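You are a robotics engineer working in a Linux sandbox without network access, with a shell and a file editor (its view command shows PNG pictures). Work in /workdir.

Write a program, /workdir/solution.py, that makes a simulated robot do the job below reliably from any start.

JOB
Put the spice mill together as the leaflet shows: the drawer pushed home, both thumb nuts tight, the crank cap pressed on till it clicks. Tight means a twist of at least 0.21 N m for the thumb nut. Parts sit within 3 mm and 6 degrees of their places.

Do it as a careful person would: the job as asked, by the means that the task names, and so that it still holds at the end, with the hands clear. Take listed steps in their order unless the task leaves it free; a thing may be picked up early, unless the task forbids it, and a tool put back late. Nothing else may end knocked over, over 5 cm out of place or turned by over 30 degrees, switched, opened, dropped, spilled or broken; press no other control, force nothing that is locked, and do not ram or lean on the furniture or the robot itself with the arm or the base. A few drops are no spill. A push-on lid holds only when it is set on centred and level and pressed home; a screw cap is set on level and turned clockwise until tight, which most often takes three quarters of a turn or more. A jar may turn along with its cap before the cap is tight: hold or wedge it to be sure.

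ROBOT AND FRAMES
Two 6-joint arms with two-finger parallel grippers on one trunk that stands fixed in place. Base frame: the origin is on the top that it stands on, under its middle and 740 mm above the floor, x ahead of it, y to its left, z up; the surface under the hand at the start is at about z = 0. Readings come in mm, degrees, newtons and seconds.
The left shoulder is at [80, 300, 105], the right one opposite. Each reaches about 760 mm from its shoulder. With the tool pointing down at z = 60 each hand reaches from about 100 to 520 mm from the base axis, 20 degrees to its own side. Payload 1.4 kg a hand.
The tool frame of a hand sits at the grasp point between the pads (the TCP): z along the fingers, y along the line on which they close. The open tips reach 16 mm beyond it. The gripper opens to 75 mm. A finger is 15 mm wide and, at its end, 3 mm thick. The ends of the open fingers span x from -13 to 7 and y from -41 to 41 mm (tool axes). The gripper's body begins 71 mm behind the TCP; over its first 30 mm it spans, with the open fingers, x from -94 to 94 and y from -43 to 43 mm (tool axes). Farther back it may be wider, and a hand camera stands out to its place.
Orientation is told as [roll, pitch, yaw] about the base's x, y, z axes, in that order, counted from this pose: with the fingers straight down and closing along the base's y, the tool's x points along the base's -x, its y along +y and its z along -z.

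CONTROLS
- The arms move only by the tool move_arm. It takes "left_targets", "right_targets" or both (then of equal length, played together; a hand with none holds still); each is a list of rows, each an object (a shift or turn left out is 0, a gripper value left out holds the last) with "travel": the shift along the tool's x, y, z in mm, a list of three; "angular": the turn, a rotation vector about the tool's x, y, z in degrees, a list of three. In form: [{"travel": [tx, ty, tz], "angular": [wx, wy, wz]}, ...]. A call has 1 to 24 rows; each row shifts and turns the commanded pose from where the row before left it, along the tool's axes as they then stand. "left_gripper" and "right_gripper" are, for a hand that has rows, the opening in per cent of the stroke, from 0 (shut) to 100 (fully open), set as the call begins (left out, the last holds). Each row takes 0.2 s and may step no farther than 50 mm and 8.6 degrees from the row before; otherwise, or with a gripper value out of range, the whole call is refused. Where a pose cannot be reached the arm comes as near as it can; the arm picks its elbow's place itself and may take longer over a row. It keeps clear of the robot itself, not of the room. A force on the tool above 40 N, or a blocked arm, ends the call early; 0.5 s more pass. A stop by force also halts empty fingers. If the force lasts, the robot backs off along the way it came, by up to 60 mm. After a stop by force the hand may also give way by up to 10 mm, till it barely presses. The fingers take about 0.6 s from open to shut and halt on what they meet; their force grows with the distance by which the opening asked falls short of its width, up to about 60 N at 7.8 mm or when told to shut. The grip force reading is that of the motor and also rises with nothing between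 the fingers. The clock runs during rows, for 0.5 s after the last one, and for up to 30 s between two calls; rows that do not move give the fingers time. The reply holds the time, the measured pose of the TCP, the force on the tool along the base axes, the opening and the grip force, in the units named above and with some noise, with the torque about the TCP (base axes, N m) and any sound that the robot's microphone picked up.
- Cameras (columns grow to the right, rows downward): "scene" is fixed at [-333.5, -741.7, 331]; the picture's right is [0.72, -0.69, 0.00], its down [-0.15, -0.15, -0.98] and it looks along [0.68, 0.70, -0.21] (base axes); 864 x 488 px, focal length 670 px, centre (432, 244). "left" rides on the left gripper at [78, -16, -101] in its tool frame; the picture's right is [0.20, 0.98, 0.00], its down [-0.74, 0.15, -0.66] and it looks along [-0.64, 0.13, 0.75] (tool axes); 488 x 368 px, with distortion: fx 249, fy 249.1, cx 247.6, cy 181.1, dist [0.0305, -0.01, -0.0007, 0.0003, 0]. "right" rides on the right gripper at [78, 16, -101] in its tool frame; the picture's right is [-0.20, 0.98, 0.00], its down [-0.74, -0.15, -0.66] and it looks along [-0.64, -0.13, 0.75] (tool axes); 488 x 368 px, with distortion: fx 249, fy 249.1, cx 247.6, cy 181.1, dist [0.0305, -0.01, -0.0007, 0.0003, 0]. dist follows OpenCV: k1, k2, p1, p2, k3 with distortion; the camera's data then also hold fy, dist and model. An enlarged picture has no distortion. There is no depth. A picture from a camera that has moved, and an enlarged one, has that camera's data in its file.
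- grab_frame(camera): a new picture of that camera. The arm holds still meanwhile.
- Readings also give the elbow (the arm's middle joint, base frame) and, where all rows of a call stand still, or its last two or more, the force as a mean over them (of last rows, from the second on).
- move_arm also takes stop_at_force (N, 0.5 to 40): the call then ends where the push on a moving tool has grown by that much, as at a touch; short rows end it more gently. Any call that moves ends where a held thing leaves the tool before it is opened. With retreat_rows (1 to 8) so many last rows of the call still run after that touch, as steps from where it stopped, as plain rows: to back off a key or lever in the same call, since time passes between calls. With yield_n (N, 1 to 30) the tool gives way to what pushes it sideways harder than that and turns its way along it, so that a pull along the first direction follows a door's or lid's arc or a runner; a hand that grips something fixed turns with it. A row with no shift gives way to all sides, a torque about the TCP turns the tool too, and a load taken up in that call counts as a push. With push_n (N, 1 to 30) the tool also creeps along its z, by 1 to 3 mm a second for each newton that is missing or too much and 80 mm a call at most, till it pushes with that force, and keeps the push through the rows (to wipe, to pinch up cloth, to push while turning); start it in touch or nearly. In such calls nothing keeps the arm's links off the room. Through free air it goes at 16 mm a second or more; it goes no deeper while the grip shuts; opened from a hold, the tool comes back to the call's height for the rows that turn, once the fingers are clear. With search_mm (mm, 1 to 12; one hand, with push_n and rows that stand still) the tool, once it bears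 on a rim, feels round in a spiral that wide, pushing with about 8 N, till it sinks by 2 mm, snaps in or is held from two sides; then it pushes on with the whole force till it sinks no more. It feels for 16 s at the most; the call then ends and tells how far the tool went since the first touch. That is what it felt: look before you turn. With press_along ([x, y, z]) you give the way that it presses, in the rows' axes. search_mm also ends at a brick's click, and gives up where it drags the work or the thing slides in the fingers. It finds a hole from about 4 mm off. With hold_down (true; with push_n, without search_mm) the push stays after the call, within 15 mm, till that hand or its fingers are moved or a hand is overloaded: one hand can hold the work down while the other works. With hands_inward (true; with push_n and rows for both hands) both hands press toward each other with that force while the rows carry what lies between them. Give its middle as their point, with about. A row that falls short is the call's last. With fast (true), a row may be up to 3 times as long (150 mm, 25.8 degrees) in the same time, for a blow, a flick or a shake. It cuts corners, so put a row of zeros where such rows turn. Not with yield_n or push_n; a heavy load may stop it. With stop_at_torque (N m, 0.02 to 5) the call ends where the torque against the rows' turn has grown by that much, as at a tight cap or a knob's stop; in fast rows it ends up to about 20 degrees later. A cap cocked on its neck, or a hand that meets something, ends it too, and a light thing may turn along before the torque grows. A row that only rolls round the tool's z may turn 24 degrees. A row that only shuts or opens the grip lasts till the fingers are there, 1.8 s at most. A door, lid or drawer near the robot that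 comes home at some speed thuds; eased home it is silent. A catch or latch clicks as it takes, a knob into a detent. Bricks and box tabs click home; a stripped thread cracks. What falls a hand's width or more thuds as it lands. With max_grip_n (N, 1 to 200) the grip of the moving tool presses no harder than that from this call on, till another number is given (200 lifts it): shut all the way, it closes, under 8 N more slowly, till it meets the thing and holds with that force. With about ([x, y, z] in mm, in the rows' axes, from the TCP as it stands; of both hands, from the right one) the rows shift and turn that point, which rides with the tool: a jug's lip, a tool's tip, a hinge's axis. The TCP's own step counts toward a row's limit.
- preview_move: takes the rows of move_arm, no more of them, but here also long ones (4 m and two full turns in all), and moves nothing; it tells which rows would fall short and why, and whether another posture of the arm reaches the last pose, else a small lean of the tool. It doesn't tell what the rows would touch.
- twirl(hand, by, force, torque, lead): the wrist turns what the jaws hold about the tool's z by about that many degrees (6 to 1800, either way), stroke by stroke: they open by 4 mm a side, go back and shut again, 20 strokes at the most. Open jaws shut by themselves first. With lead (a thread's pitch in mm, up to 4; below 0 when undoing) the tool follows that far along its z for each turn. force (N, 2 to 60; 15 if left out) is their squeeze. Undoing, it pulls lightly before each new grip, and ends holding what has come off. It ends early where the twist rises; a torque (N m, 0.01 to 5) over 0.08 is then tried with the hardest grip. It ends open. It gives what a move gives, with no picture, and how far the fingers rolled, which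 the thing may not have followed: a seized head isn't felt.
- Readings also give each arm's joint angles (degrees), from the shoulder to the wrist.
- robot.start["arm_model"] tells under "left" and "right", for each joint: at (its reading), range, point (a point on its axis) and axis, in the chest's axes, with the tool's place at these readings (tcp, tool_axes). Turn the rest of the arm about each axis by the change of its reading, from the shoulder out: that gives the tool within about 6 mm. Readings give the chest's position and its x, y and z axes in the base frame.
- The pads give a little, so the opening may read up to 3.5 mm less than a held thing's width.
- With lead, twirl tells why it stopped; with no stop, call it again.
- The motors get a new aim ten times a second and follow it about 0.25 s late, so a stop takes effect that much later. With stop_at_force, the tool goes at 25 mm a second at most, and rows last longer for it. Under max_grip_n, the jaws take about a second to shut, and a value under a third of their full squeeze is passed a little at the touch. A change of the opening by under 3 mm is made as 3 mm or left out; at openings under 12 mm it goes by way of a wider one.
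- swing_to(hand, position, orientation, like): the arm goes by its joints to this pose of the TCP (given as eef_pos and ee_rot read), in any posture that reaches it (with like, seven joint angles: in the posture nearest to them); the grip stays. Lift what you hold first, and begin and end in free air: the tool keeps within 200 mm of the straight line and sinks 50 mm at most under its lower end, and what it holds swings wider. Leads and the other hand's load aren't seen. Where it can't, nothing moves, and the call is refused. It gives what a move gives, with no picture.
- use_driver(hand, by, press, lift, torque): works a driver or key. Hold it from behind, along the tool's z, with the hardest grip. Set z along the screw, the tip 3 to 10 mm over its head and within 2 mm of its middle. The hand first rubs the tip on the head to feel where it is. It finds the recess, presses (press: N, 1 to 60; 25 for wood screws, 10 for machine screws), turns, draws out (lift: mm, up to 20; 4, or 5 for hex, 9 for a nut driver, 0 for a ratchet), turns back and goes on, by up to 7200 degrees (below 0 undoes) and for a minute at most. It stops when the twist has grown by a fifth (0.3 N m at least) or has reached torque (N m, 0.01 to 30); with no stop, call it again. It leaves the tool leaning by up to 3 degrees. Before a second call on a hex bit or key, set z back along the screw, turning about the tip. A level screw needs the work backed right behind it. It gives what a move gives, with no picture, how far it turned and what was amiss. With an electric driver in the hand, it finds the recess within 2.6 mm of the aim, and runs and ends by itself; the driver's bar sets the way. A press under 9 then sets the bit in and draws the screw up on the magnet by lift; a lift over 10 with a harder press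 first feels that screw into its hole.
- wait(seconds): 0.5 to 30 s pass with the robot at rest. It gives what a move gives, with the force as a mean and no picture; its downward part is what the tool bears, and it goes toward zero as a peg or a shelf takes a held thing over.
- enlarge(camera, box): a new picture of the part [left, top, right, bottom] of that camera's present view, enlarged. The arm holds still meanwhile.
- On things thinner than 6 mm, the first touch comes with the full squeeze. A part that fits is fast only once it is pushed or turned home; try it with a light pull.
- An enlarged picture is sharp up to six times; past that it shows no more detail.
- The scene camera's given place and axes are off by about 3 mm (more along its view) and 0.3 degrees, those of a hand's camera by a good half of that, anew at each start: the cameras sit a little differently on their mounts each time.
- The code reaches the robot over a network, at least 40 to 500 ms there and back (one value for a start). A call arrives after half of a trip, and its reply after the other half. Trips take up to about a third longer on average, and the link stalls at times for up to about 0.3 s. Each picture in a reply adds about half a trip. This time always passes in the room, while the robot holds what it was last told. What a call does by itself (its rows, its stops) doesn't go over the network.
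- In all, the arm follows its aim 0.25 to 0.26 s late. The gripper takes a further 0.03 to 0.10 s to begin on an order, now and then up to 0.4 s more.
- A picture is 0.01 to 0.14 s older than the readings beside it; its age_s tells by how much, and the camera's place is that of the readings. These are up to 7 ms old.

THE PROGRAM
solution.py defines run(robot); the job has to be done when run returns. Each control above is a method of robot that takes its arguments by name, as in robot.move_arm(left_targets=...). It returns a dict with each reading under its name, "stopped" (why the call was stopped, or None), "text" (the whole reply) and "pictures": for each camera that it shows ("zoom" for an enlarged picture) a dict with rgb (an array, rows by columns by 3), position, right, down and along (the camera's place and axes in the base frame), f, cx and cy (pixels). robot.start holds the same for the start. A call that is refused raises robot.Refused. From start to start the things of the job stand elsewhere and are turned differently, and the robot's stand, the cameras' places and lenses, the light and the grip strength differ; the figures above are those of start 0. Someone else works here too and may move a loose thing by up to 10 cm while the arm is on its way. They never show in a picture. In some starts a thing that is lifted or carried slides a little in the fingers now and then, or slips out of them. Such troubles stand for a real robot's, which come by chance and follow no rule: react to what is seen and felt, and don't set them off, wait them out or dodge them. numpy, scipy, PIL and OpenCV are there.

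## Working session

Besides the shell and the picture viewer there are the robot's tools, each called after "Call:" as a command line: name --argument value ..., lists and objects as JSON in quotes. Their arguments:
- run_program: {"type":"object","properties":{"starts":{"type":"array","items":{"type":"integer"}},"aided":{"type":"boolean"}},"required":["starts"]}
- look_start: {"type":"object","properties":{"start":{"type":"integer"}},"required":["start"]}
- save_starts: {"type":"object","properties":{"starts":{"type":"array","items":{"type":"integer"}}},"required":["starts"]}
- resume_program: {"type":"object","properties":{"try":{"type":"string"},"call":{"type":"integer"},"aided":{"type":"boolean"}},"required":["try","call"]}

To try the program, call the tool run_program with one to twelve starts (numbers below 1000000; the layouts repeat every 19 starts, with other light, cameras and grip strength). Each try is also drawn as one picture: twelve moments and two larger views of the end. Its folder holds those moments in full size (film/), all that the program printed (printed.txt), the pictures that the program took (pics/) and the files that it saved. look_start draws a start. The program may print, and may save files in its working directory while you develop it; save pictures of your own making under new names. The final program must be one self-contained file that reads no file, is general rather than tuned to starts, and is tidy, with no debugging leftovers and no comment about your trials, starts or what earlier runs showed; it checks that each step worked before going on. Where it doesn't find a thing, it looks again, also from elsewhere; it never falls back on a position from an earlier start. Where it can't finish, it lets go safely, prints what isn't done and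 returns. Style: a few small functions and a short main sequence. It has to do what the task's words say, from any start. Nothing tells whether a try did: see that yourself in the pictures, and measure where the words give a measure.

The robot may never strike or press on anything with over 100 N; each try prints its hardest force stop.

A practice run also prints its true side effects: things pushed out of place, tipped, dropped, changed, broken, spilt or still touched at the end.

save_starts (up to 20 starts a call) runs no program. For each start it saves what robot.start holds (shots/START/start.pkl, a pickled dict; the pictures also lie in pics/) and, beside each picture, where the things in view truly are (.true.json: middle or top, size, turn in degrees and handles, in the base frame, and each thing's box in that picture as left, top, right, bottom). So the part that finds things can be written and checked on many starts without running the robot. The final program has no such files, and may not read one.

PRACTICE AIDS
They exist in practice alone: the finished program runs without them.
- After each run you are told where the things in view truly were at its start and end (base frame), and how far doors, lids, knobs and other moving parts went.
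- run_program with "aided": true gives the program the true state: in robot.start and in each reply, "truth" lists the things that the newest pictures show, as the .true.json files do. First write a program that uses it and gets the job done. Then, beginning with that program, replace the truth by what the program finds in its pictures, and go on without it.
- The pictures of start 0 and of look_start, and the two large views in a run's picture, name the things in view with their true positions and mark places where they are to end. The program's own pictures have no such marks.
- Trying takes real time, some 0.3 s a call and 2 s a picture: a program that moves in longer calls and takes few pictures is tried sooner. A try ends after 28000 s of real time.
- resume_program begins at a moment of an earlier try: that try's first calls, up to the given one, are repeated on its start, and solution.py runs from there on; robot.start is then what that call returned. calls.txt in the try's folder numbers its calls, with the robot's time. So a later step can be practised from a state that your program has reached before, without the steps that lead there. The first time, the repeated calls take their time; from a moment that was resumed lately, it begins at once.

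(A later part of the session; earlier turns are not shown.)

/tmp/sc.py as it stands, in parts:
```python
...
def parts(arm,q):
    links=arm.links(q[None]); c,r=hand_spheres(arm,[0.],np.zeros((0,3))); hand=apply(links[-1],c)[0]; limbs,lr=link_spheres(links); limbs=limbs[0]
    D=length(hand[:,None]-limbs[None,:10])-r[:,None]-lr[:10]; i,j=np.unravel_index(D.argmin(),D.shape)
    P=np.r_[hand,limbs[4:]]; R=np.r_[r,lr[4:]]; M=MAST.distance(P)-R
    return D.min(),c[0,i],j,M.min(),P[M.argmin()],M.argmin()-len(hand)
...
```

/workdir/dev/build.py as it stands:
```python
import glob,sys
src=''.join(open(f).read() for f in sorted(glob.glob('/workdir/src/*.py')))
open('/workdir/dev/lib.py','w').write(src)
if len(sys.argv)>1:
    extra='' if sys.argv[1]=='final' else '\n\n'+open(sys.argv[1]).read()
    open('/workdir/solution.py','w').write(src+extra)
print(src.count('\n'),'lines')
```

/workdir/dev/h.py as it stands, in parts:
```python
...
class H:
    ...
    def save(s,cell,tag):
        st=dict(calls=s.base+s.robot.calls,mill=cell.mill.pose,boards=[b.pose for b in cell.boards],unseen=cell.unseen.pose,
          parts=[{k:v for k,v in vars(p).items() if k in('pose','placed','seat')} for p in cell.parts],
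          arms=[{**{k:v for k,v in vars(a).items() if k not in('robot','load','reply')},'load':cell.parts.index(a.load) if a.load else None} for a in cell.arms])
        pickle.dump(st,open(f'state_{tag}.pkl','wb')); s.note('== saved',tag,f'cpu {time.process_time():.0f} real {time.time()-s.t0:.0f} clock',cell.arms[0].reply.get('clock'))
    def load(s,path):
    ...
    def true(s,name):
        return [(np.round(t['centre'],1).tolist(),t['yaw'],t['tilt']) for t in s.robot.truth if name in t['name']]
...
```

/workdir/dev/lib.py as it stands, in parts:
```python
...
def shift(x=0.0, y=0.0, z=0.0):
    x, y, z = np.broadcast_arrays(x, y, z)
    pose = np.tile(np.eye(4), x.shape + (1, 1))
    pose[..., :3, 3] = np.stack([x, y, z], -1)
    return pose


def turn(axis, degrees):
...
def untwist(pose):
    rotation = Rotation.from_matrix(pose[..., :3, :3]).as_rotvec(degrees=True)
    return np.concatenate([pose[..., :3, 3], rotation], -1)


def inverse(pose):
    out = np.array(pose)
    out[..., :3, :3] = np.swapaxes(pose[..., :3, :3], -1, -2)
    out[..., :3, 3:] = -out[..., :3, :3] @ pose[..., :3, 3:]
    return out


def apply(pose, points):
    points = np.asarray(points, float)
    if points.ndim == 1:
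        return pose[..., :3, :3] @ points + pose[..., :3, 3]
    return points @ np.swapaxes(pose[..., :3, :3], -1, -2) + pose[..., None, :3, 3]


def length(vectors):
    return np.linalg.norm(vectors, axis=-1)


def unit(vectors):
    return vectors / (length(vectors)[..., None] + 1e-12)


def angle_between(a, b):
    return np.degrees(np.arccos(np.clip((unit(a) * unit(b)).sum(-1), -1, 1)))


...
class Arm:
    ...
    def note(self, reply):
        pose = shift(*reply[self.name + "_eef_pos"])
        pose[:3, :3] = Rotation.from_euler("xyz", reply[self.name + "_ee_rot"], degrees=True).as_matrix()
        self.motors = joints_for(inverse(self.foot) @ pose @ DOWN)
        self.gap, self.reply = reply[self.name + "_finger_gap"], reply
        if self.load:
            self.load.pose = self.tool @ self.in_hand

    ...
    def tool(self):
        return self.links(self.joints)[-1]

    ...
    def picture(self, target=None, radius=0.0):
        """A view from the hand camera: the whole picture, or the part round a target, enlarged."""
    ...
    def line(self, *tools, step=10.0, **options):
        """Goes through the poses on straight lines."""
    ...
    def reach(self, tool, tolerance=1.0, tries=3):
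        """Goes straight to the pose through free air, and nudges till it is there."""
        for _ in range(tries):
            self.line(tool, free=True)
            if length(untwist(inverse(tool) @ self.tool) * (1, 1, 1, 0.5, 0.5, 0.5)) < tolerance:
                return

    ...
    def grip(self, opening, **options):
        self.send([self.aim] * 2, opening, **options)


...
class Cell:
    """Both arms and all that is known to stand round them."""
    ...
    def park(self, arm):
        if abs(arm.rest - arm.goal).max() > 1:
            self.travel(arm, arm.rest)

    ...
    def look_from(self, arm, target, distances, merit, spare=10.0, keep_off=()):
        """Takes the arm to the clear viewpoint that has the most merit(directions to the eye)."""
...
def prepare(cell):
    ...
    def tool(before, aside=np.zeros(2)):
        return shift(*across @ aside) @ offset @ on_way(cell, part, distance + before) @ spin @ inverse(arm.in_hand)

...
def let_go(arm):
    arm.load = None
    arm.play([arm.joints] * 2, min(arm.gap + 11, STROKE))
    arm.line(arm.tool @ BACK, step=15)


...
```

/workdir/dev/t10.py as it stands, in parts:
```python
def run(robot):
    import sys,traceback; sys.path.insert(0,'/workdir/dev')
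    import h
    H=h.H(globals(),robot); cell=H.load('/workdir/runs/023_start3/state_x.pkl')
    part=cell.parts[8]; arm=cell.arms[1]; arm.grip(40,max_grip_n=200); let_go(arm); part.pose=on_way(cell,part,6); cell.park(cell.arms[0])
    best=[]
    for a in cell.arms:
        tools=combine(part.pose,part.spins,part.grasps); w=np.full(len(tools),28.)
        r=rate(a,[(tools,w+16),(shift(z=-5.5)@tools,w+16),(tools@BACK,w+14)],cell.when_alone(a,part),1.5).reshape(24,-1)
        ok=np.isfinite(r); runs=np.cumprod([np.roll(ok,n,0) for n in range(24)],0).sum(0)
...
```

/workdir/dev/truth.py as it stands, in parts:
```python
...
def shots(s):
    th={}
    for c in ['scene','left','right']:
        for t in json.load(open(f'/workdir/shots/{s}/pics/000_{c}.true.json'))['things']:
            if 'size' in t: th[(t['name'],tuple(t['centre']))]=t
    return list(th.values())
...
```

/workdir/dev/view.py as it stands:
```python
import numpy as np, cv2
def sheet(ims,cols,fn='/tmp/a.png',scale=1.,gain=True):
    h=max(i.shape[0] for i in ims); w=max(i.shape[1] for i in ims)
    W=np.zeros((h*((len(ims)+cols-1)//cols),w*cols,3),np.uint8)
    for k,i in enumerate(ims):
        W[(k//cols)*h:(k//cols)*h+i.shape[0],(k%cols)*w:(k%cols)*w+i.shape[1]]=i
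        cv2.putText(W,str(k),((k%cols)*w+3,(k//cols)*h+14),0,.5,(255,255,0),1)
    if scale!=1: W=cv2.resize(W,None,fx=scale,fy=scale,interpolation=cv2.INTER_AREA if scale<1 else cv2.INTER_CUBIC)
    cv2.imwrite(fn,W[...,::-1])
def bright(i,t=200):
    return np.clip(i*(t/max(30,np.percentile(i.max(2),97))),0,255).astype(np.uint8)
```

View /workdir/runs/029_start3/film.png

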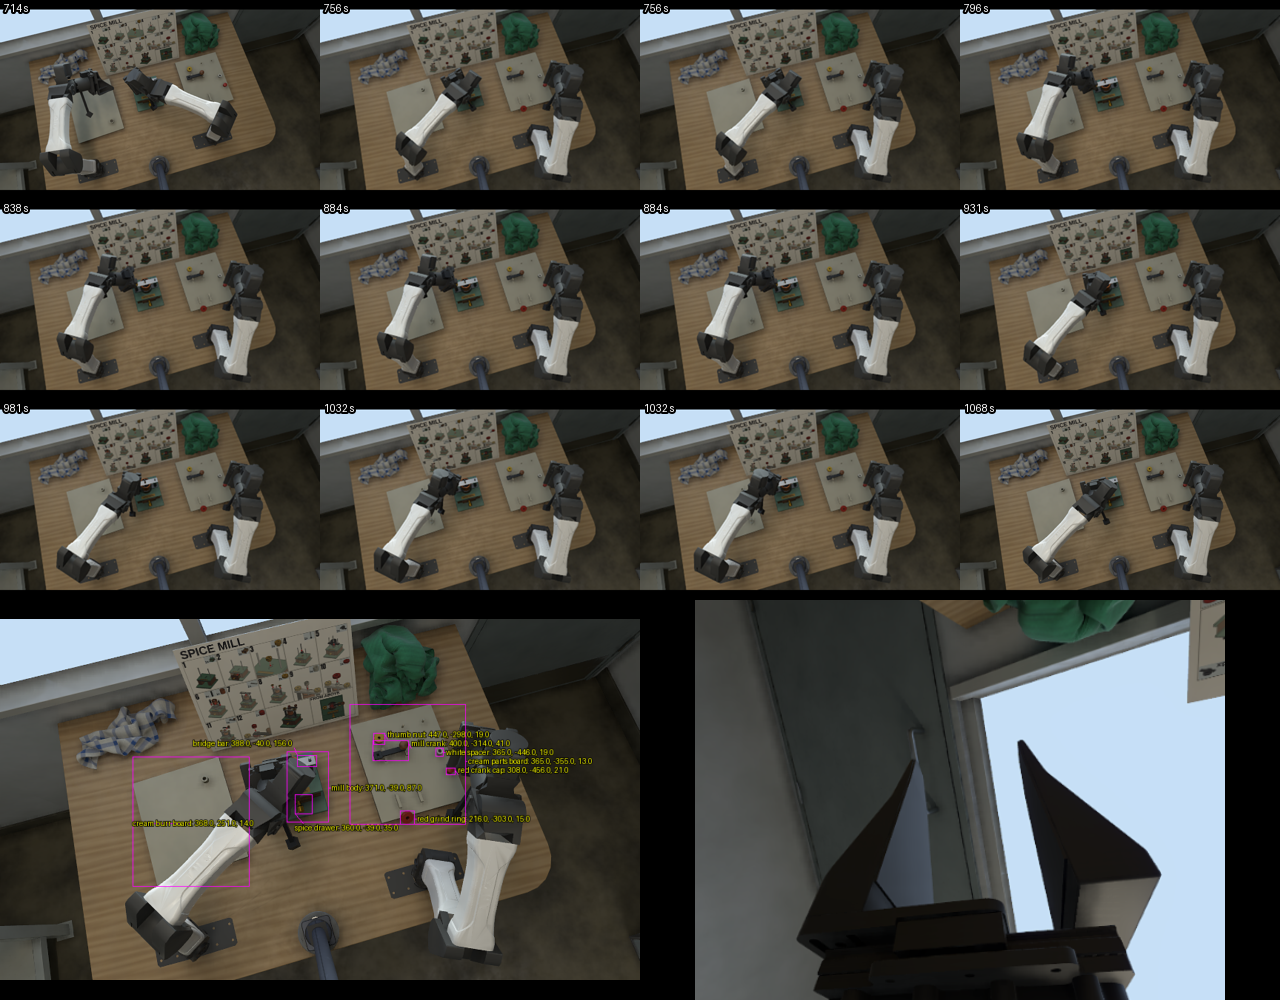

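```bash
cd /workdir && cat > /tmp/v.py <<'EOF'
import sys,glob,cv2,json; sys.path.insert(0,'/workdir/dev')
from view import *
fs=[f for a in sys.argv[2:] for f in sorted(glob.glob(a))]; ims=[]
for f in fs:
    i=bright(cv2.imread(f)[...,::-1].copy()); j=json.load(open(f[:-4]+'.json'))
    if j['down'][2]>0: i=np.ascontiguousarray(i[::-1,::-1])
    cv2.putText(i,f.split('/')[-1],(20,14),0,.5,(255,255,0),1); ims.append(i)
sheet(ims,int(sys.argv[1]))
EOF
python3 /tmp/v.py 2 'runs/022_start3/pics/33[56]_zoom.png' 'runs/029_start3/pics/67[19]_zoom.png'
```

```text
(no output)
```

View /tmp/a.png

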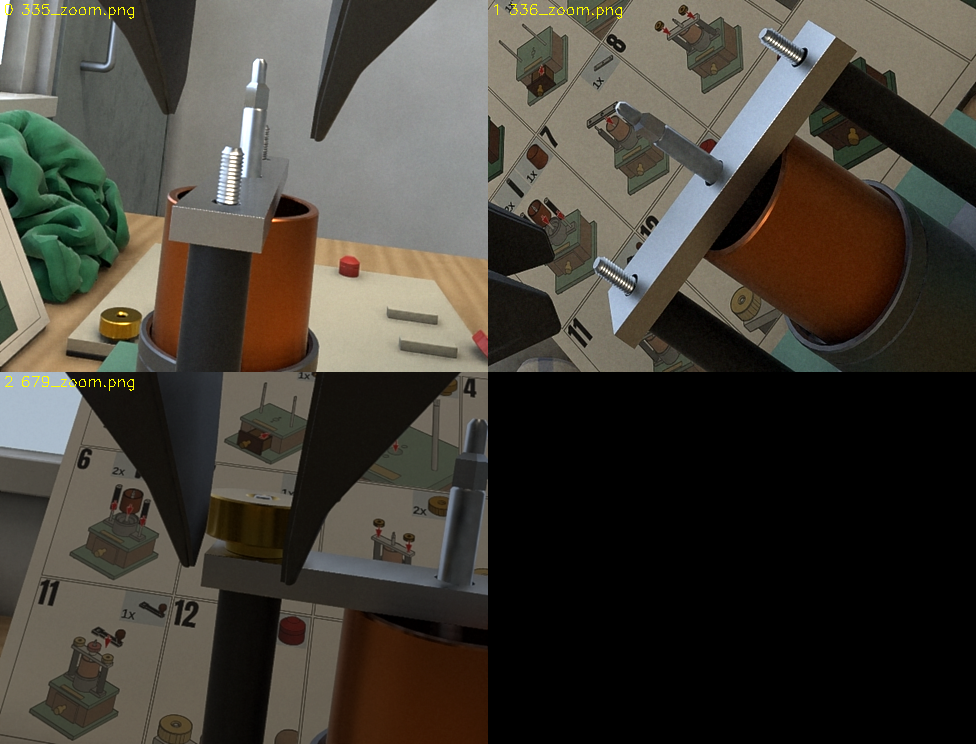

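```bash
cd /workdir && ls runs/029_start3/pics | grep png | tr '\n' ' '; grep -c . runs/029_start3/calls.txt; python3 /tmp/v.py 3 $(ls runs/029_start3/pics/*zoom.png | awk 'NR==17||NR==30||NR==45||NR==55||NR==62||NR==72')
```

```text
436_zoom.png 444_zoom.png 446_zoom.png 453_zoom.png 459_zoom.png 464_zoom.png 469_zoom.png 474_zoom.png 480_zoom.png 485_zoom.png 490_zoom.png 496_zoom.png 501_zoom.png 506_zoom.png 511_zoom.png 517_zoom.png 522_zoom.png 527_zoom.png 532_zoom.png 537_zoom.png 539_zoom.png 541_zoom.png 544_zoom.png 546_zoom.png 548_zoom.png 550_zoom.png 552_zoom.png 554_zoom.png 556_zoom.png 558_zoom.png 560_zoom.png 562_zoom.png 564_zoom.png 566_zoom.png 568_zoom.png 570_zoom.png 572_zoom.png 574_zoom.png 576_zoom.png 578_zoom.png 583_zoom.png 585_zoom.png 587_zoom.png 589_zoom.png 591_zoom.png 593_zoom.png 595_zoom.png 598_zoom.png 600_zoom.png 602_zoom.png 604_zoom.png 606_zoom.png 608_zoom.png 610_zoom.png 612_zoom.png 614_zoom.png 616_zoom.png 618_zoom.png 620_zoom.png 622_zoom.png 624_zoom.png 629_zoom.png 631_zoom.png 633_zoom.png 635_zoom.png 637_zoom.png 639_zoom.png 641_zoom.png 643_zoom.png 645_zoom.png 647_zoom.png 649_zoom.png 651_zoom.png 654_zoom.png 656_zoom.png 658_zoom.png 660_zoom.png 662_zoom.png 664_zoom.png 666_zoom.png 668_zoom.png 670_zoom.png 675_zoom.png 677_zoom.png 679_zoom.png 683_left.png 628
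```

View /tmp/a.png

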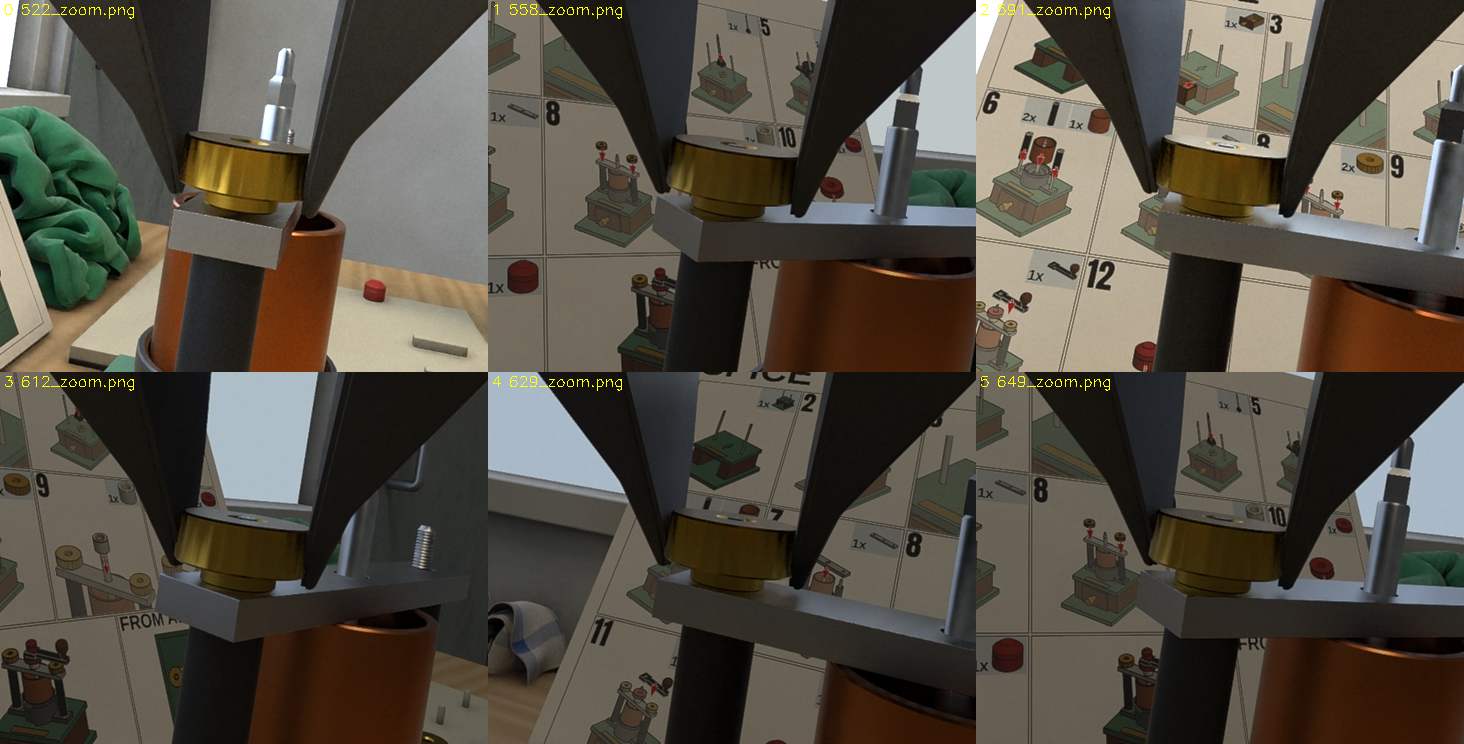

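```bash
cd /workdir && cat > dev/t11.py <<'EOF'
def run(robot):
    import sys,traceback,pickle; sys.path.insert(0,'/workdir/dev')
    import h
    H=h.H(globals(),robot); cell=H.load('/workdir/runs/029_start3/state_z.pkl')
    P,g,span,z,done,name=pickle.load(open('/workdir/runs/029_start3/z.pkl','rb'))
    part=cell.parts[8]; arm=cell.arms[0]; part.weight=0
    T=lambda z,a=0:shift(z=z)@P@turn(Z,-a)@inverse(arm.in_hand)
    rel=lambda:untwist(inverse(P)@arm.tool@arm.in_hand)
    def tell(tag,look=True):
        tq=arm.reply[arm.name+'_ft_torque'][2]*100
        if look: arm.picture(part.middle,75)
        note(tag,rel()[[0,1,2,5]],arm.reply[arm.name+'_force'],tq,str([(t[0][2],t[1]) for t in H.true('nut')+H.true('bridge')+H.true('pillar') if t[0][2]>50 and t[0][1]>-60]).replace('.0','') if look else '',arm.gap,arm.reply['text'].split('chest axes')[-1][60:])
        return tq
    z=-3.5
    r=robot.grab_frame(camera='left'); note(str(r['truth']))
    arm.reach(T(z,0)); arm.grip(18); arm.line(*[T(z,a) for a in range(0,span+1,15)],step=24); tell('1785')
    tested=0
    for k in range(8):
        arm.grip(44); arm.line(*[T(z,a) for a in range(span,-1,-15)],step=24); arm.reach(T(z,0)); arm.grip(18)
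        try:
            if k<2:
                high=0
                for a in range(5,span+1,5):
                    arm.line(T(z,a)); high=high+1 if tell(f'{k} {a}')>30 else 0
                    if high==2 and tested<2 and a>=20:
                        tested+=1
                        for b in (3,6,9,12,15,20): arm.line(T(z,a-b)); tell(f'  back {b}')
                        for b in (15,10,5,0): arm.line(T(z,a-b)); tell(f'  forth {b}')
            else:
                for a in range(35,span+1,35): arm.line(T(z,a-17),T(z,a),step=12); tell(f'{k} {a}')
        except Trouble as e:
            tell('stopped '+str(e)); break
    arm.grip(44); let_go(arm)
    for d in ((-1,0,0.1),(-1,0.5,0)):
        cell.look_from(arm,apply(cell.mill.pose,(0,0,160)),(150,190),lambda w:-angle_between(w,np.array(d,float))/10)
        arm.picture(apply(cell.mill.pose,(0,0,160)),55); arm.picture(apply(cell.mill.pose,(0,48,160)),20); arm.picture(apply(cell.mill.pose,(0,-48,160)),20)
EOF
python3 dev/build.py dev/t11.py
```

```text
1184 lines
```

Call:
resume_program --try "029_start3" --call 482 --aided true

```text
start 3: the program ran to its end; ended at 1199 s after 221 calls; force stops 0; side effects: none; picture: runs/030_start3/film.png
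truly, at the start (base frame, mm): spice drawer middle [311.0, 249.0, 35.0], turned -173.0 degrees; brass bush middle [244.0, 164.0, 21.0], turned 32.0 degrees; burr shaft middle [504.0, 207.0, 78.0], turned 145.0 degrees; ring burr middle [454.0, 339.0, 31.0], turned 116.0 degrees; copper hopper middle [358.0, 142.0, 36.0], turned 109.0 degrees; black pillar middle [465.0, -374.0, 48.0], turned -90.0 degrees; black pillar middle [465.0, -434.0, 48.0], turned -90.0 degrees; bridge bar middle [265.0, -325.0, 24.0], turned -90.0 degrees; white spacer middle [365.0, -446.0, 19.0], turned 159.0 degrees; red grind ring middle [216.0, -303.0, 15.0], turned -52.0 degrees; mill crank middle [400.0, -314.0, 41.0], turned -90.0 degrees; thumb nut middle [479.0, -247.0, 19.0], turned 161.0 degrees; thumb nut middle [447.0, -298.0, 19.0], turned -18.0 degrees; red crank cap middle [308.0, -456.0, 21.0], turned 112.0 degrees; cream burr board middle [368.0, 251.0, 14.0], turned -87.0 degrees; cream parts board middle [365.0, -355.0, 13.0], turned -90.0 degrees
truly, at the end (base frame, mm): burr shaft middle [388.0, -40.0, 133.0], turned 134.0 degrees; ring burr middle [388.0, -40.0, 91.0], turned 89.0 degrees; copper hopper middle [388.0, -40.0, 128.0], turned 59.0 degrees; black pillar middle [389.0, 9.0, 116.0], turned -91.0 degrees; black pillar middle [387.0, -88.0, 116.0], turned -1.0 degrees; bridge bar middle [388.0, -40.0, 156.0], turned -92.0 degrees; white spacer middle [365.0, -446.0, 19.0], turned 159.0 degrees; red grind ring middle [216.0, -303.0, 15.0], turned -52.0 degrees; mill crank middle [400.0, -314.0, 41.0], turned -90.0 degrees; thumb nut middle [389.0, 8.0, 167.0], turned 145.0 degrees; thumb nut middle [447.0, -298.0, 19.0], turned -18.0 degrees; red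 crank cap middle [308.0, -456.0, 21.0], turned 112.0 degrees; mill body middle [371.0, -39.0, 87.0], turned -91.0 degrees; mill leaflet middle [634.0, -60.0, 133.0], turned -91.0 degrees; cream parts board middle [365.0, -355.0, 13.0], turned -90.0 degrees; cream burr board middle [368.0, 251.0, 14.0], turned -87.0 degrees
```

```bash
cd /workdir && head -1 runs/030_start3/notes.txt | cut -c1-2500; tail -n +2 runs/030_start3/notes.txt | cut -c1-150; python3 /tmp/v.py 3 $(ls runs/030_start3/pics/*zoom.png | tail -6)
```

```text
482 [{'name': 'spice drawer', 'centre': [360.0, -39.0, 35.0], 'size': [72.0, 122.0, 46.0], 'yaw': -92.0, 'tilt': 0, 'foot_top_z': [12.0, 58.0]}, {'name': 'burr shaft', 'centre': [388.0, -40.0, 133.0], 'size': [32.0, 32.0, 132.0], 'yaw': 134.0, 'tilt': 0, 'foot_top_z': [67.0, 200.0]}, {'name': 'ring burr', 'centre': [388.0, -40.0, 91.0], 'size': [120.0, 58.0, 38.0], 'yaw': 89.0, 'tilt': 0, 'foot_top_z': [72.0, 110.0]}, {'name': 'copper hopper', 'centre': [388.0, -41.0, 128.0], 'size': [51.0, 51.0, 48.0], 'yaw': 59.0, 'tilt': 0, 'foot_top_z': [104.0, 152.0]}, {'name': 'black pillar', 'centre': [389.0, 9.0, 116.0], 'size': [16.0, 15.0, 72.0], 'yaw': -91.0, 'tilt': 0, 'foot_top_z': [80.0, 153.0]}, {'name': 'black pillar', 'centre': [387.0, -88.0, 116.0], 'size': [16.0, 15.0, 72.0], 'yaw': -1.0, 'tilt': 0, 'foot_top_z': [80.0, 153.0]}, {'name': 'bridge bar', 'centre': [388.0, -40.0, 157.0], 'size': [120.0, 22.0, 8.0], 'yaw': -92.0, 'tilt': 0, 'foot_top_z': [153.0, 161.0]}, {'name': 'white spacer', 'centre': [365.0, -446.0, 19.0], 'size': [18.0, 17.0, 14.0], 'yaw': 159.0, 'tilt': 0, 'foot_top_z': [12.0, 26.0]}, {'name': 'mill crank', 'centre': [400.0, -314.0, 41.0], 'size': [92.0, 24.0, 42.0], 'yaw': -90.0, 'tilt': 0, 'foot_top_z': [20.0, 62.0]}, {'name':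 'thumb nut', 'centre': [389.0, 8.0, 168.0], 'size': [28.0, 27.0, 14.0], 'yaw': -47.0, 'tilt': 0, 'foot_top_z': [161.0, 175.0]}, {'name': 'thumb nut', 'centre': [447.0, -298.0, 19.0], 'size': [28.0, 27.0, 14.0], 'yaw': -18.0, 'tilt': 0, 'foot_top_z': [12.0, 26.0]}, {'name': 'red crank cap', 'centre': [308.0, -456.0, 21.0], 'size': [20.0, 20.0, 17.0], 'yaw': 112.0, 'tilt': 0, 'foot_top_z': [12.0, 29.0]}, {'name': 'mill body', 'centre': [371.0, -39.0, 87.0], 'size': [144.0, 157.0, 175.0], 'yaw': -91.0, 'tilt': 0, 'foot_top_z': [0.0, 175.0]}, {'name': 'mill leaflet', 'centre': [634.0, -60.0, 133.0], 'size': [420.0, 193.0, 265.0], 'yaw': -91.0, 'tilt': 0, 'foot_top_z': [0.0, 265.0]}, {'name': 'cream burr board', 'centre': [368.0, 251.0, 14.0], 'size': [240.0, 290.0, 28.0], 'yaw': -87.0, 'tilt': 0, 'foot_top_z': [0.0, 28.0]}, {'name': 'cream parts board', 'centre': [365.0, -355.0, 13.0], 'size': [240.0, 290.0, 26.0], 'yaw': -90.0, 'tilt': 0, 'foot_top_z': [0.0, 26.0]}]
488 1785 [ -0.1  -1.4  -2.4 -104.3] [-2.7 -0.9 -0.1] 9.00 [(167, -151), (156, -92), (116, -91)] 26.70 
495 0 5 [ 0.4 0.1 -3.8 -4.5] [ 0.8 -3.9 2. ] 27.00 [(167, -156), (156, -92), (116, -91)] 26.70 
497 0 10 [ 0.1 0.1 -3.6 -9.3] [-0.7 -2.9 2.2] 16.00 [(167, -161), (156, -92), (116, -91)] 26.70 
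499 0 15 [ 0.5  0.2 -3.6 -14.5] [-0.5 -3.6 2.5] 35.00 [(167, -166), (156, -92), (116, -91)] 26.70 
501 0 20 [ 0.4 -0.1 -3.8 -19.3] [ 0.8 -1.9 1.3] 12.00 [(167, -171), (156, -92), (116, -91)] 26.70 
503 0 25 [ 0.1 -0.5 -4. -23.9] [ 0.2 -2.4 1.4] 21.00 [(167, -175), (156, -92), (116, -91)] 26.70 
505 0 30 [ 0.2 -0.7 -3.8 -28.6] [-0.6 -2.4 2.2] 34.00 [(167, -178), (156, -92), (116, -91)] 26.70 
507 0 35 [ 0.7 -1.  -3.9 -33.5] [ 0.1 -1. -0.3] 32.00 [(167, -179), (156, -92), (116, -91)] 26.70 
509   back 3 [ 1.1 -0.9 -3.6 -32.8] [-0.1 1.5 -0.1] -18.00 [(167, -178), (156, -92), (116, -91)] 26.70 
511   back 6 [ 1.2 -0.8 -3.7 -30.2] [-1.  2.4 -0.8] -28.00 [(167, -176), (156, -92), (116, -91)] 26.70 
513   back 9 [ 1.3 -0.7 -3.6 -27.3] [0.2 2.9 0.8] -34.00 [(167, -174), (156, -92), (116, -91)] 26.70 
515   back 12 [ 1.3 -0.5 -3.8 -24.3] [-0.5 3.9 0. ] -36.00 [(167, -171), (156, -92), (116, -91)] 26.70 
517   back 15 [ 1.3 -0.5 -3.8 -21. ] [ 0.2 0.8 -0.8] -13.00 [(167, -168), (156, -92), (116, -91)] 26.70 
519   back 20 [ 1.3 -0.4 -3.6 -15.9] [-0.1 1.7 -0.2] -13.00 [(167, -163), (156, -92), (116, -91)] 26.70 
521   forth 15 [ 1.5 -0.3 -3.9 -19.1] [ 1.7 -4.2 1.9] 34.00 [(167, -166), (156, -92), (116, -91)] 26.70 
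523   forth 10 [ 1.4 -0.9 -4. -23.8] [ 0.3 -1.8 1.8] 18.00 [(167, -170), (156, -92), (116, -91)] 26.70 
525   forth 5 [ 2.2 -1.4 -4. -28.7] [ 1. -1.3 1.6] 13.00 [(167, -170), (156, -92), (116, -91)] 26.70 
527   forth 0 [ 2.4 -1.8 -4. -34. ] [ 1.8 -1.4 0.3] 11.00 [(167, -170), (156, -92), (116, -91)] 26.40 
529 0 40 [ 2.1 -2.1 -3.9 -39.2] [ 2. -3.1 1.6] 29.00 [(167, -170), (156, -92), (116, -91)] 25.80 
531 0 45 [ 1.8 -2.3 -4. -43.4] [ 0.7 -2.4 0.9] 34.00 [(167, -174), (156, -92), (116, -91)] 25.80 
533 0 50 [ 1.7 -2.2 -3.9 -48.2] [ 1.1 -4.4 0. ] 52.00 [(167, -178), (156, -92), (116, -91)] 25.80 
535   back 3 [ 2.  -1.7 -3.2 -47.6] [ 2.8 -1.3 0.1] -13.00 [(167, -178), (156, -92), (116, -91)] 25.80 
537   back 6 [ 2.  -1.9 -3.3 -45.5] [ 0.9 1. -0.4] -31.00 [(167, -176), (156, -92), (116, -91)] 25.80 
539   back 9 [ 2.  -1.8 -3.4 -42.6] [1. 2. 0.4] -43.00 [(167, -173), (156, -92), (116, -91)] 25.80 
541   back 12 [ 2.1 -1.6 -3.3 -39.5] [ 1.8 -0.2 0.2] -19.00 [(167, -170), (156, -92), (116, -91)] 25.80 
543   back 15 [ 2.2 -1.4 -3.4 -36. ] [0.8 1.4 0. ] -19.00 [(167, -167), (156, -92), (116, -91)] 25.80 
545   back 20 [ 2.2 -1.4 -3.6 -31.2] [ 1.4 -0.3 -0.7] -14.00 [(167, -162), (156, -92), (116, -91)] 25.80 
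547   forth 15 [ 2.2 -1.6 -3.7 -34.2] [ 0.2 -2.1 1.9] 20.00 [(167, -165), (156, -92), (116, -91)] 25.80 
549   forth 10 [ 2.1 -1.8 -3.6 -38.9] [ 1.1 -2.2 0. ] 24.00 [(167, -169), (156, -92), (116, -91)] 25.80 
551   forth 5 [ 1.8 -2.  -3.5 -43.8] [ 0.4 -5.5 1.3] 49.00 [(167, -174), (156, -92), (116, -91)] 25.80 
553   forth 0 [ 1.7 -2.4 -3.7 -48.6] [-1.4 -2.8 1.5] 44.00 [(167, -178), (156, -92), (116, -91)] 25.80 
555 0 55 [ 1.7 -2.2 -3.9 -53.3] [-0.7 -3.4 0. ] 61.00 [(167, 178), (156, -92), (116, -91)] 25.80 
557 0 60 [ 1.5 -2.4 -3.8 -57.9] [-0.8 -2.9 -0.1] 65.00 [(167, 174), (156, -92), (116, -91)] 25.80 
559 0 65 [ 1.4 -2.5 -3.8 -62.5] [-0.3 -3. -1. ] 44.00 [(167, 170), (156, -92), (116, -91)] 26.10 
561 0 70 [ 1.  -2.6 -3.9 -67.8] [-2.1 -1.2 -1. ] 67.00 [(167, 168), (156, -92), (116, -91)] 26.40 
563 0 75 [ 0.4 -1.8 -3.8 -73. ] [-2.7 -1.6 0.8] 50.00 [(167, 167), (156, -92), (116, -91)] 26.70 
565 0 80 [ 0.3 -0.6 -4.1 -78. ] [-2.3 -2.4 0.3] 41.00 [(167, 167), (156, -92), (116, -91)] 26.70 
567 0 85 [ -0.2  0.1 -4.1 -83.6] [-2.4 -0.4 0.4] 34.00 [(167, 167), (156, -92), (116, -91)] 26.70 
569 0 90 [ 0.2  0.8 -4.1 -89. ] [-0.9 -1.3 -0.4] 16.00 [(167, 167), (156, -92), (116, -91)] 26.70 
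571 0 95 [ 0.3  1.  -4.3 -94.4] [-4.2 0. -0.2] 12.00 [(167, 167), (156, -92), (116, -91)] 26.10 
573 0 100 [ 0.3  1.  -4.1 -98.9] [-3. -0.9 0.6] 22.00 [(167, 167), (156, -92), (116, -91)] 25.80 
575 0 105 [  0.5  1.7  -4. -103.2] [-3.3 -0.7 -0.4] 37.00 [(167, 166), (156, -92), (116, -91)] 25.80 
582 1 5 [ 0.9 0.3 -3.6 -3.3] [-1.2 -0.9 2. ] 37.00 [(167, 166), (156, -92), (116, -91)] 26.70 
584 1 10 [ 2.1 -0.1 -3.6 -8.3] [-1.1 -2.  2. ] 28.00 [(167, 166), (156, -92), (116, -91)] 27.00 
586 1 15 [ 3.7 -0.1 -3.5 -13.6] [ 0. -2.1 2. ] 30.00 [(167, 165), (156, -92), (116, -91)] 26.70 
588 1 20 [ 3.  -1.8 -3.4 -18.8] [ 2.3 -3.2 1.2] 27.00 [(167, 165), (156, -92), (116, -91)] 26.70 
590 1 25 [ 4.6 -1.2 -2.9 -24.1] [ 2.3 -3.5 1.1] 10.00 [(167, 165), (156, -92), (116, -91)] 26.10 
592 1 30 [ 4.1 -2.2 -3.3 -28.4] [ 0.9 -3.1 1.5] 35.00 [(167, 165), (156, -92), (116, -91)] 25.50 
594 1 35 [ 3.9 -3.  -3.3 -32.3] [ 0. -3.7 1.6] 63.00 [(167, 165), (156, -92), (116, -91)] 25.80 
596 1 40 [ 4.  -3.7 -3.3 -37.1] [-0.1 -4.2 1.7] 67.00 [(167, 162), (156, -92), (116, -91)] 26.10 
598 1 45 [ 3.5 -3.8 -3.4 -42.3] [ 1.2 -3.3 0.2] 61.00 [(167, 162), (156, -92), (116, -91)] 26.70 
600 1 50 [ 3.2 -3.7 -3.5 -47.9] [ 0.4 -3.9 1.3] 44.00 [(167, 161), (156, -92), (116, -91)] 26.70 
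602 1 55 [ 2.5 -3.2 -3.3 -53.3] [ 2.1 -4.  0.2] 44.00 [(167, 161), (156, -92), (116, -91)] 26.70 
604 1 60 [ 1.7 -2.8 -3.7 -59.1] [ 0.4 -0.8 -0.3] 28.00 [(167, 161), (156, -92), (116, -91)] 26.70 
606 1 65 [ 1.5 -2.8 -3.7 -64.4] [ 0.5 -2.2 0. ] 16.00 [(167, 161), (156, -92), (116, -91)] 26.10 
608 1 70 [ 0.9 -2.2 -3.8 -68.8] [-2.3 -2.1 -0.4] 31.00 [(167, 161), (156, -92), (116, -91)] 25.80 
610 1 75 [ 0.4 -1.6 -3.5 -72.5] [-2.4 -2.6 -1. ] 62.00 [(167, 160), (156, -92), (116, -91)] 25.80 
612 1 80 [ 0.3 -0.8 -3.8 -77.7] [-2.9 -1.7 -0.3] 76.00 [(167, 160), (156, -92), (116, -91)] 26.40 
614 1 85 [ 0.2 -0.3 -3.8 -82.6] [-4.3 -0.8 -0.5] 51.00 [(167, 159), (156, -92), (116, -91)] 26.70 
616 1 90 [ 0.1  0.5 -3.9 -88.1] [-2.7 -1.3 -0.4] 39.00 [(167, 159), (156, -92), (116, -91)] 26.70 
618 1 95 [ 0.  1.6 -3.7 -93.3] [-1.5 -1.6 0. ] 28.00 [(167, 159), (156, -92), (116, -91)] 26.70 
620 1 100 [ 0.5  2.1 -4.1 -98.6] [-2.4 0.6 -1.5] 16.00 [(167, 158), (156, -92), (116, -91)] 26.40 
622 1 105 [  0.7  2.1  -4.1 -104.5] [-2.8 -0.7 0.5] 13.00 [(167, 158), (156, -92), (116, -91)] 25.80 
630 2 35 [ 2.1 -1.4 -4.9 -33.9] [ 1.1 -1.7 -0.1] 19.00 [(167, 158), (156, -92), (116, -91)] 25.80 
632 2 70 [ 0.8 -1.6 -5.1 -69.4] [-2.9 0.3 -0.7] 15.00 [(167, 157), (156, -92), (116, -91)] 25.80 
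634 2 105 [  0.8  2.8  -5.2 -103.9] [-3.2 0.3 0.1] 9.00 [(167, 157), (156, -92), (116, -91)] 26.10 
641 3 35 [ 2.7 -2.1 -3.7 -34. ] [ 1.3 -2.3 -0.1] 12.00 [(167, 156), (156, -92), (116, -91)] 26.10 
643 3 70 [ 0.7 -1.4 -3.9 -69.5] [-2.2 0.6 -0.9] 9.00 [(167, 156), (156, -92), (116, -91)] 26.10 
645 3 105 [  0.6  2.5  -4.2 -103.9] [-2.6 0.2 0.6] 17.00 [(167, 156), (156, -92), (116, -91)] 26.40 
653 4 35 [ 3.2 -2.3 -5.7 -33.9] [ 2.9 -3.2 -0.3] 16.00 [(167, 155), (156, -92), (116, -91)] 26.10 
655 4 70 [ 0.7 -2.2 -6.4 -68.4] [-0.4 -3.3 -0.3] 40.00 [(167, 148), (156, -92), (116, -91)] 26.70 
657 4 105 [  0.2  -1.2  -6.5 -103.9] [-4. -2. -0.3] 46.00 [(167, 147), (156, -92), (116, -91)] 26.70 
665 5 35 [ 2.5 -2.1 -3.7 -33.4] [ 1.7 -2.6 1.1] 32.00 [(167, 147), (156, -92), (116, -91)] 26.70 
667 5 70 [ 0.6 -1.3 -4.1 -68.5] [-3.1 -0.1 0.5] 37.00 [(167, 147), (156, -92), (116, -91)] 26.70 
669 5 105 [  0.6  2.5  -3.9 -103.4] [-2.6 -0.1 0.6] 30.00 [(167, 146), (156, -92), (116, -91)] 26.70 
675 6 35 [ 2.5 -1.9 -3.7 -33.5] [ 1.3 -3.1 1. ] 36.00 [(167, 146), (156, -92), (116, -91)] 26.70 
677 6 70 [ 0.6 -1.4 -4.4 -68.6] [-2.3 0.  0.8] 39.00 [(167, 146), (156, -92), (116, -91)] 26.70 
679 6 105 [  0.7  3.  -4.3 -103.2] [-3.2 -0.8 -0.8] 41.00 [(167, 146), (156, -92), (116, -91)] 26.70 
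687 7 35 [ 3.  -2.3 -2.9 -33.2] [ 2.1 -3.6 0.8] 38.00 [(167, 145), (156, -92), (116, -91)] 26.70 
689 7 70 [ 1.1 -2.  -3.2 -68.3] [ 0.9 -2.4 0.3] 39.00 [(167, 145), (156, -92), (116, -91)] 26.70 
691 7 105 [  0.6  1.7  -3.5 -103.1] [-2.3 -1.4 -0.7] 34.00 [(167, 145), (156, -92), (116, -91)] 26.70 
```

View /tmp/a.png

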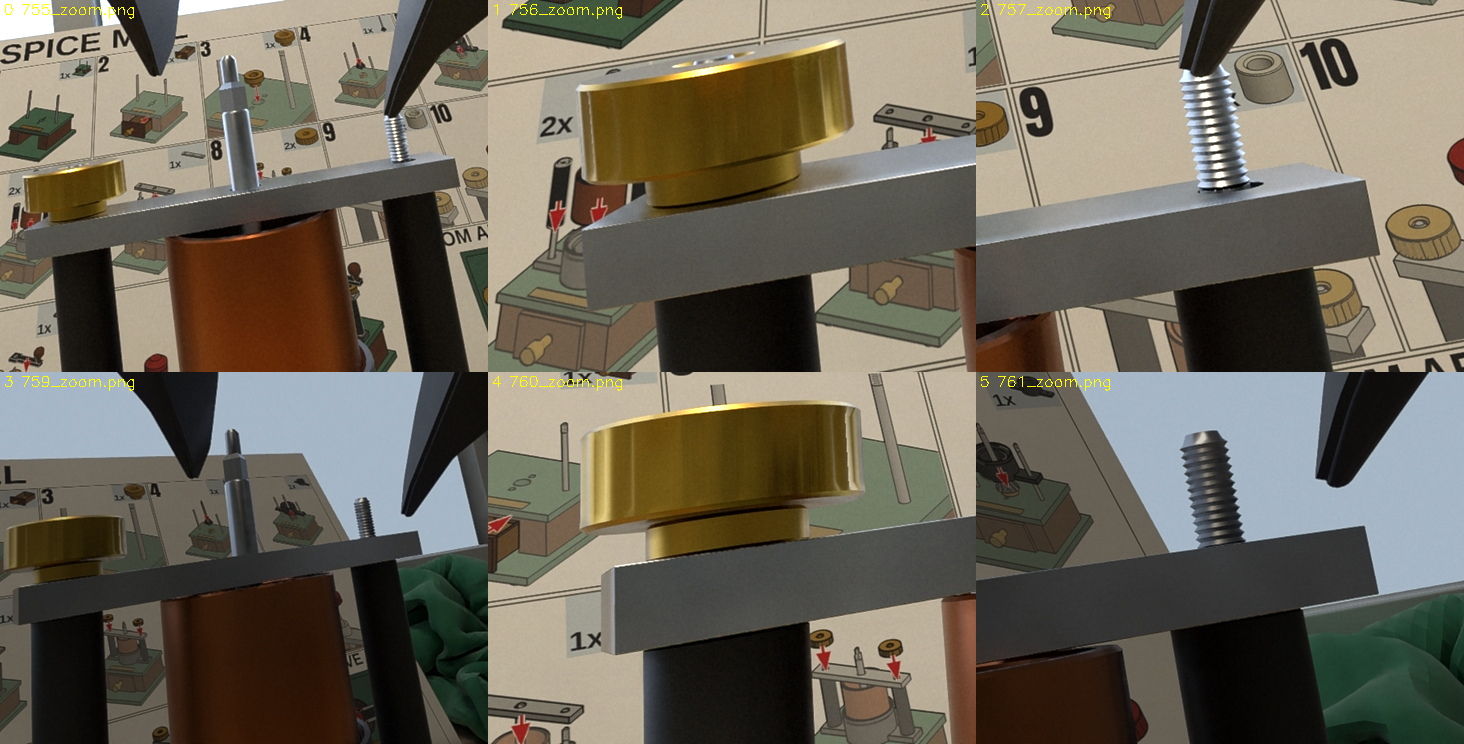

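```bash
cd /workdir
ls runs/022_start3/pics | grep png | head -30 | tr '\n' ' '; python3 /tmp/v.py 3 $(ls runs/022_start3/pics/*_left.png runs/022_start3/pics/*_right.png | sort | tail -6)
```

```text
000_left.png 000_right.png 000_scene.png 010_left.png 014_right.png 016_zoom.png 019_zoom.png 022_zoom.png 024_zoom.png 027_zoom.png 029_zoom.png 032_zoom.png 034_zoom.png 039_zoom.png 042_zoom.png 045_zoom.png 047_zoom.png 051_zoom.png 055_zoom.png 057_zoom.png 060_zoom.png 064_left.png 068_right.png 071_right.png 076_zoom.png 078_zoom.png 086_zoom.png 095_zoom.png 096_zoom.png 104_zoom.png 
```

View /tmp/a.png

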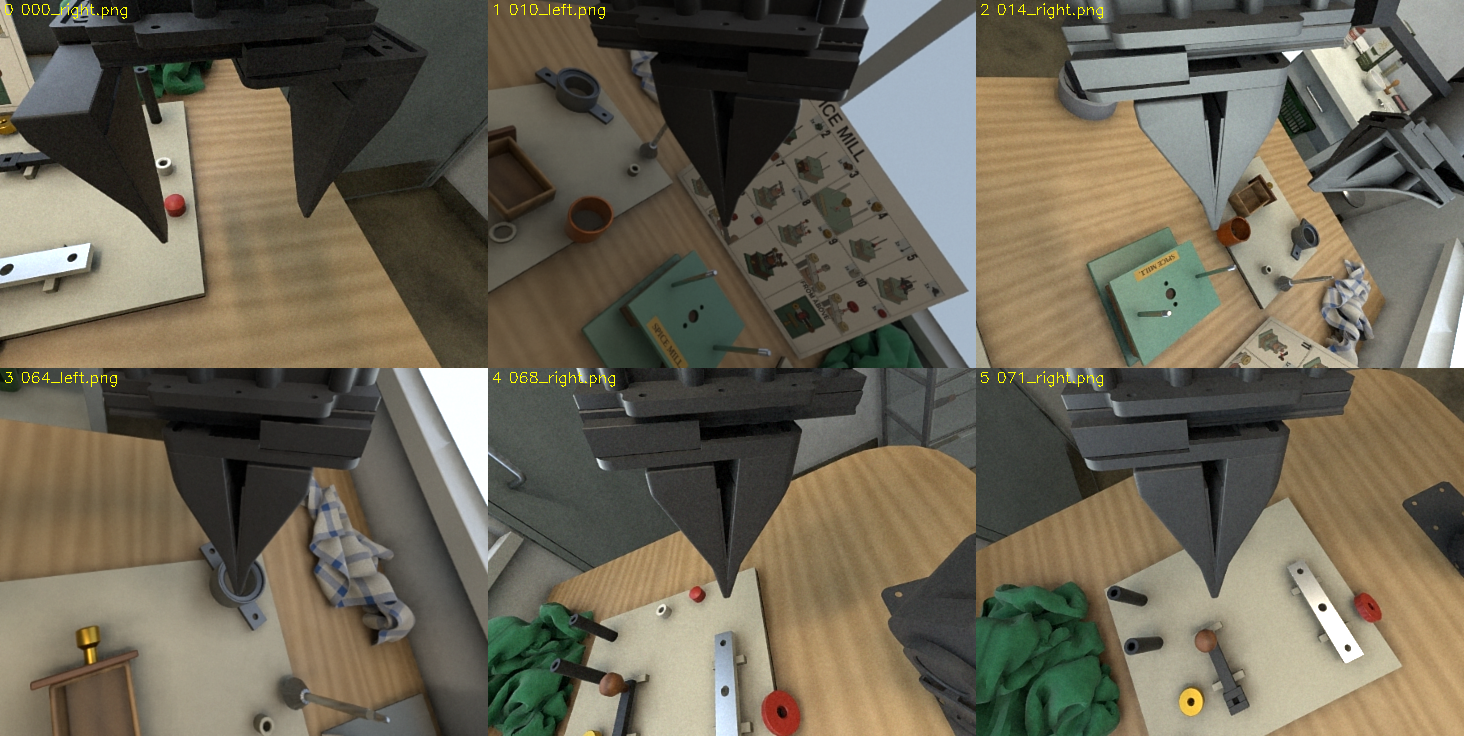

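```bash
cd /workdir && cat > dev/t12.py <<'EOF'
def run(robot):
    import sys,traceback,pickle; sys.path.insert(0,'/workdir/dev')
    import h
    H=h.H(globals(),robot)
    cell=Cell(H.robot); prepare(cell); H.save(cell,'0'); shots=[]
    last={}
    for name in ('grab_frame','enlarge'):
        def wrap(f):
            def g(**k):
                r=f(**k); last['p']=list(r['pictures'].values())[0]; return r
            return g
        setattr(H.robot,name,wrap(getattr(H.robot,name)))
    for arm,sg in zip(cell.arms,(1,-1)):
        for k,(x,y) in enumerate([(60,-85),(60,85),(-130,85),(-130,-85),(-30,-60),(-30,60)]):
            target=apply(cell.mill.pose,(x,sg*(300+y),15))
            old=[s['way'] for s in shots if s['arm']==arm.name] if k>3 else []
            merit=lambda w:np.min([2*w[:,2]]+[1+angle_between(w,o)/60 for o in old],0)
            try: cell.look_from(arm,target,(290,380),merit)
            except Trouble as e: note('no view',arm.name,k); continue
            v=arm.picture(); whole=last['p']; arm.picture(target,130)
            shots.append(dict(arm=arm.name,k=k,target=target,way=unit(v.eye-target),joints=arm.joints,gap=arm.gap,whole=whole,zoom=last['p']))
            note(arm.name,k,shots[-1]['way'],length(v.eye-target))
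        cell.park(arm)
    pickle.dump(dict(shots=shots,truth=H.robot.truth),open('survey.pkl','wb'))
    print(len(H.robot.truth),len(shots))
EOF
python3 dev/build.py dev/t12.py
```

```text
1184 lines
```

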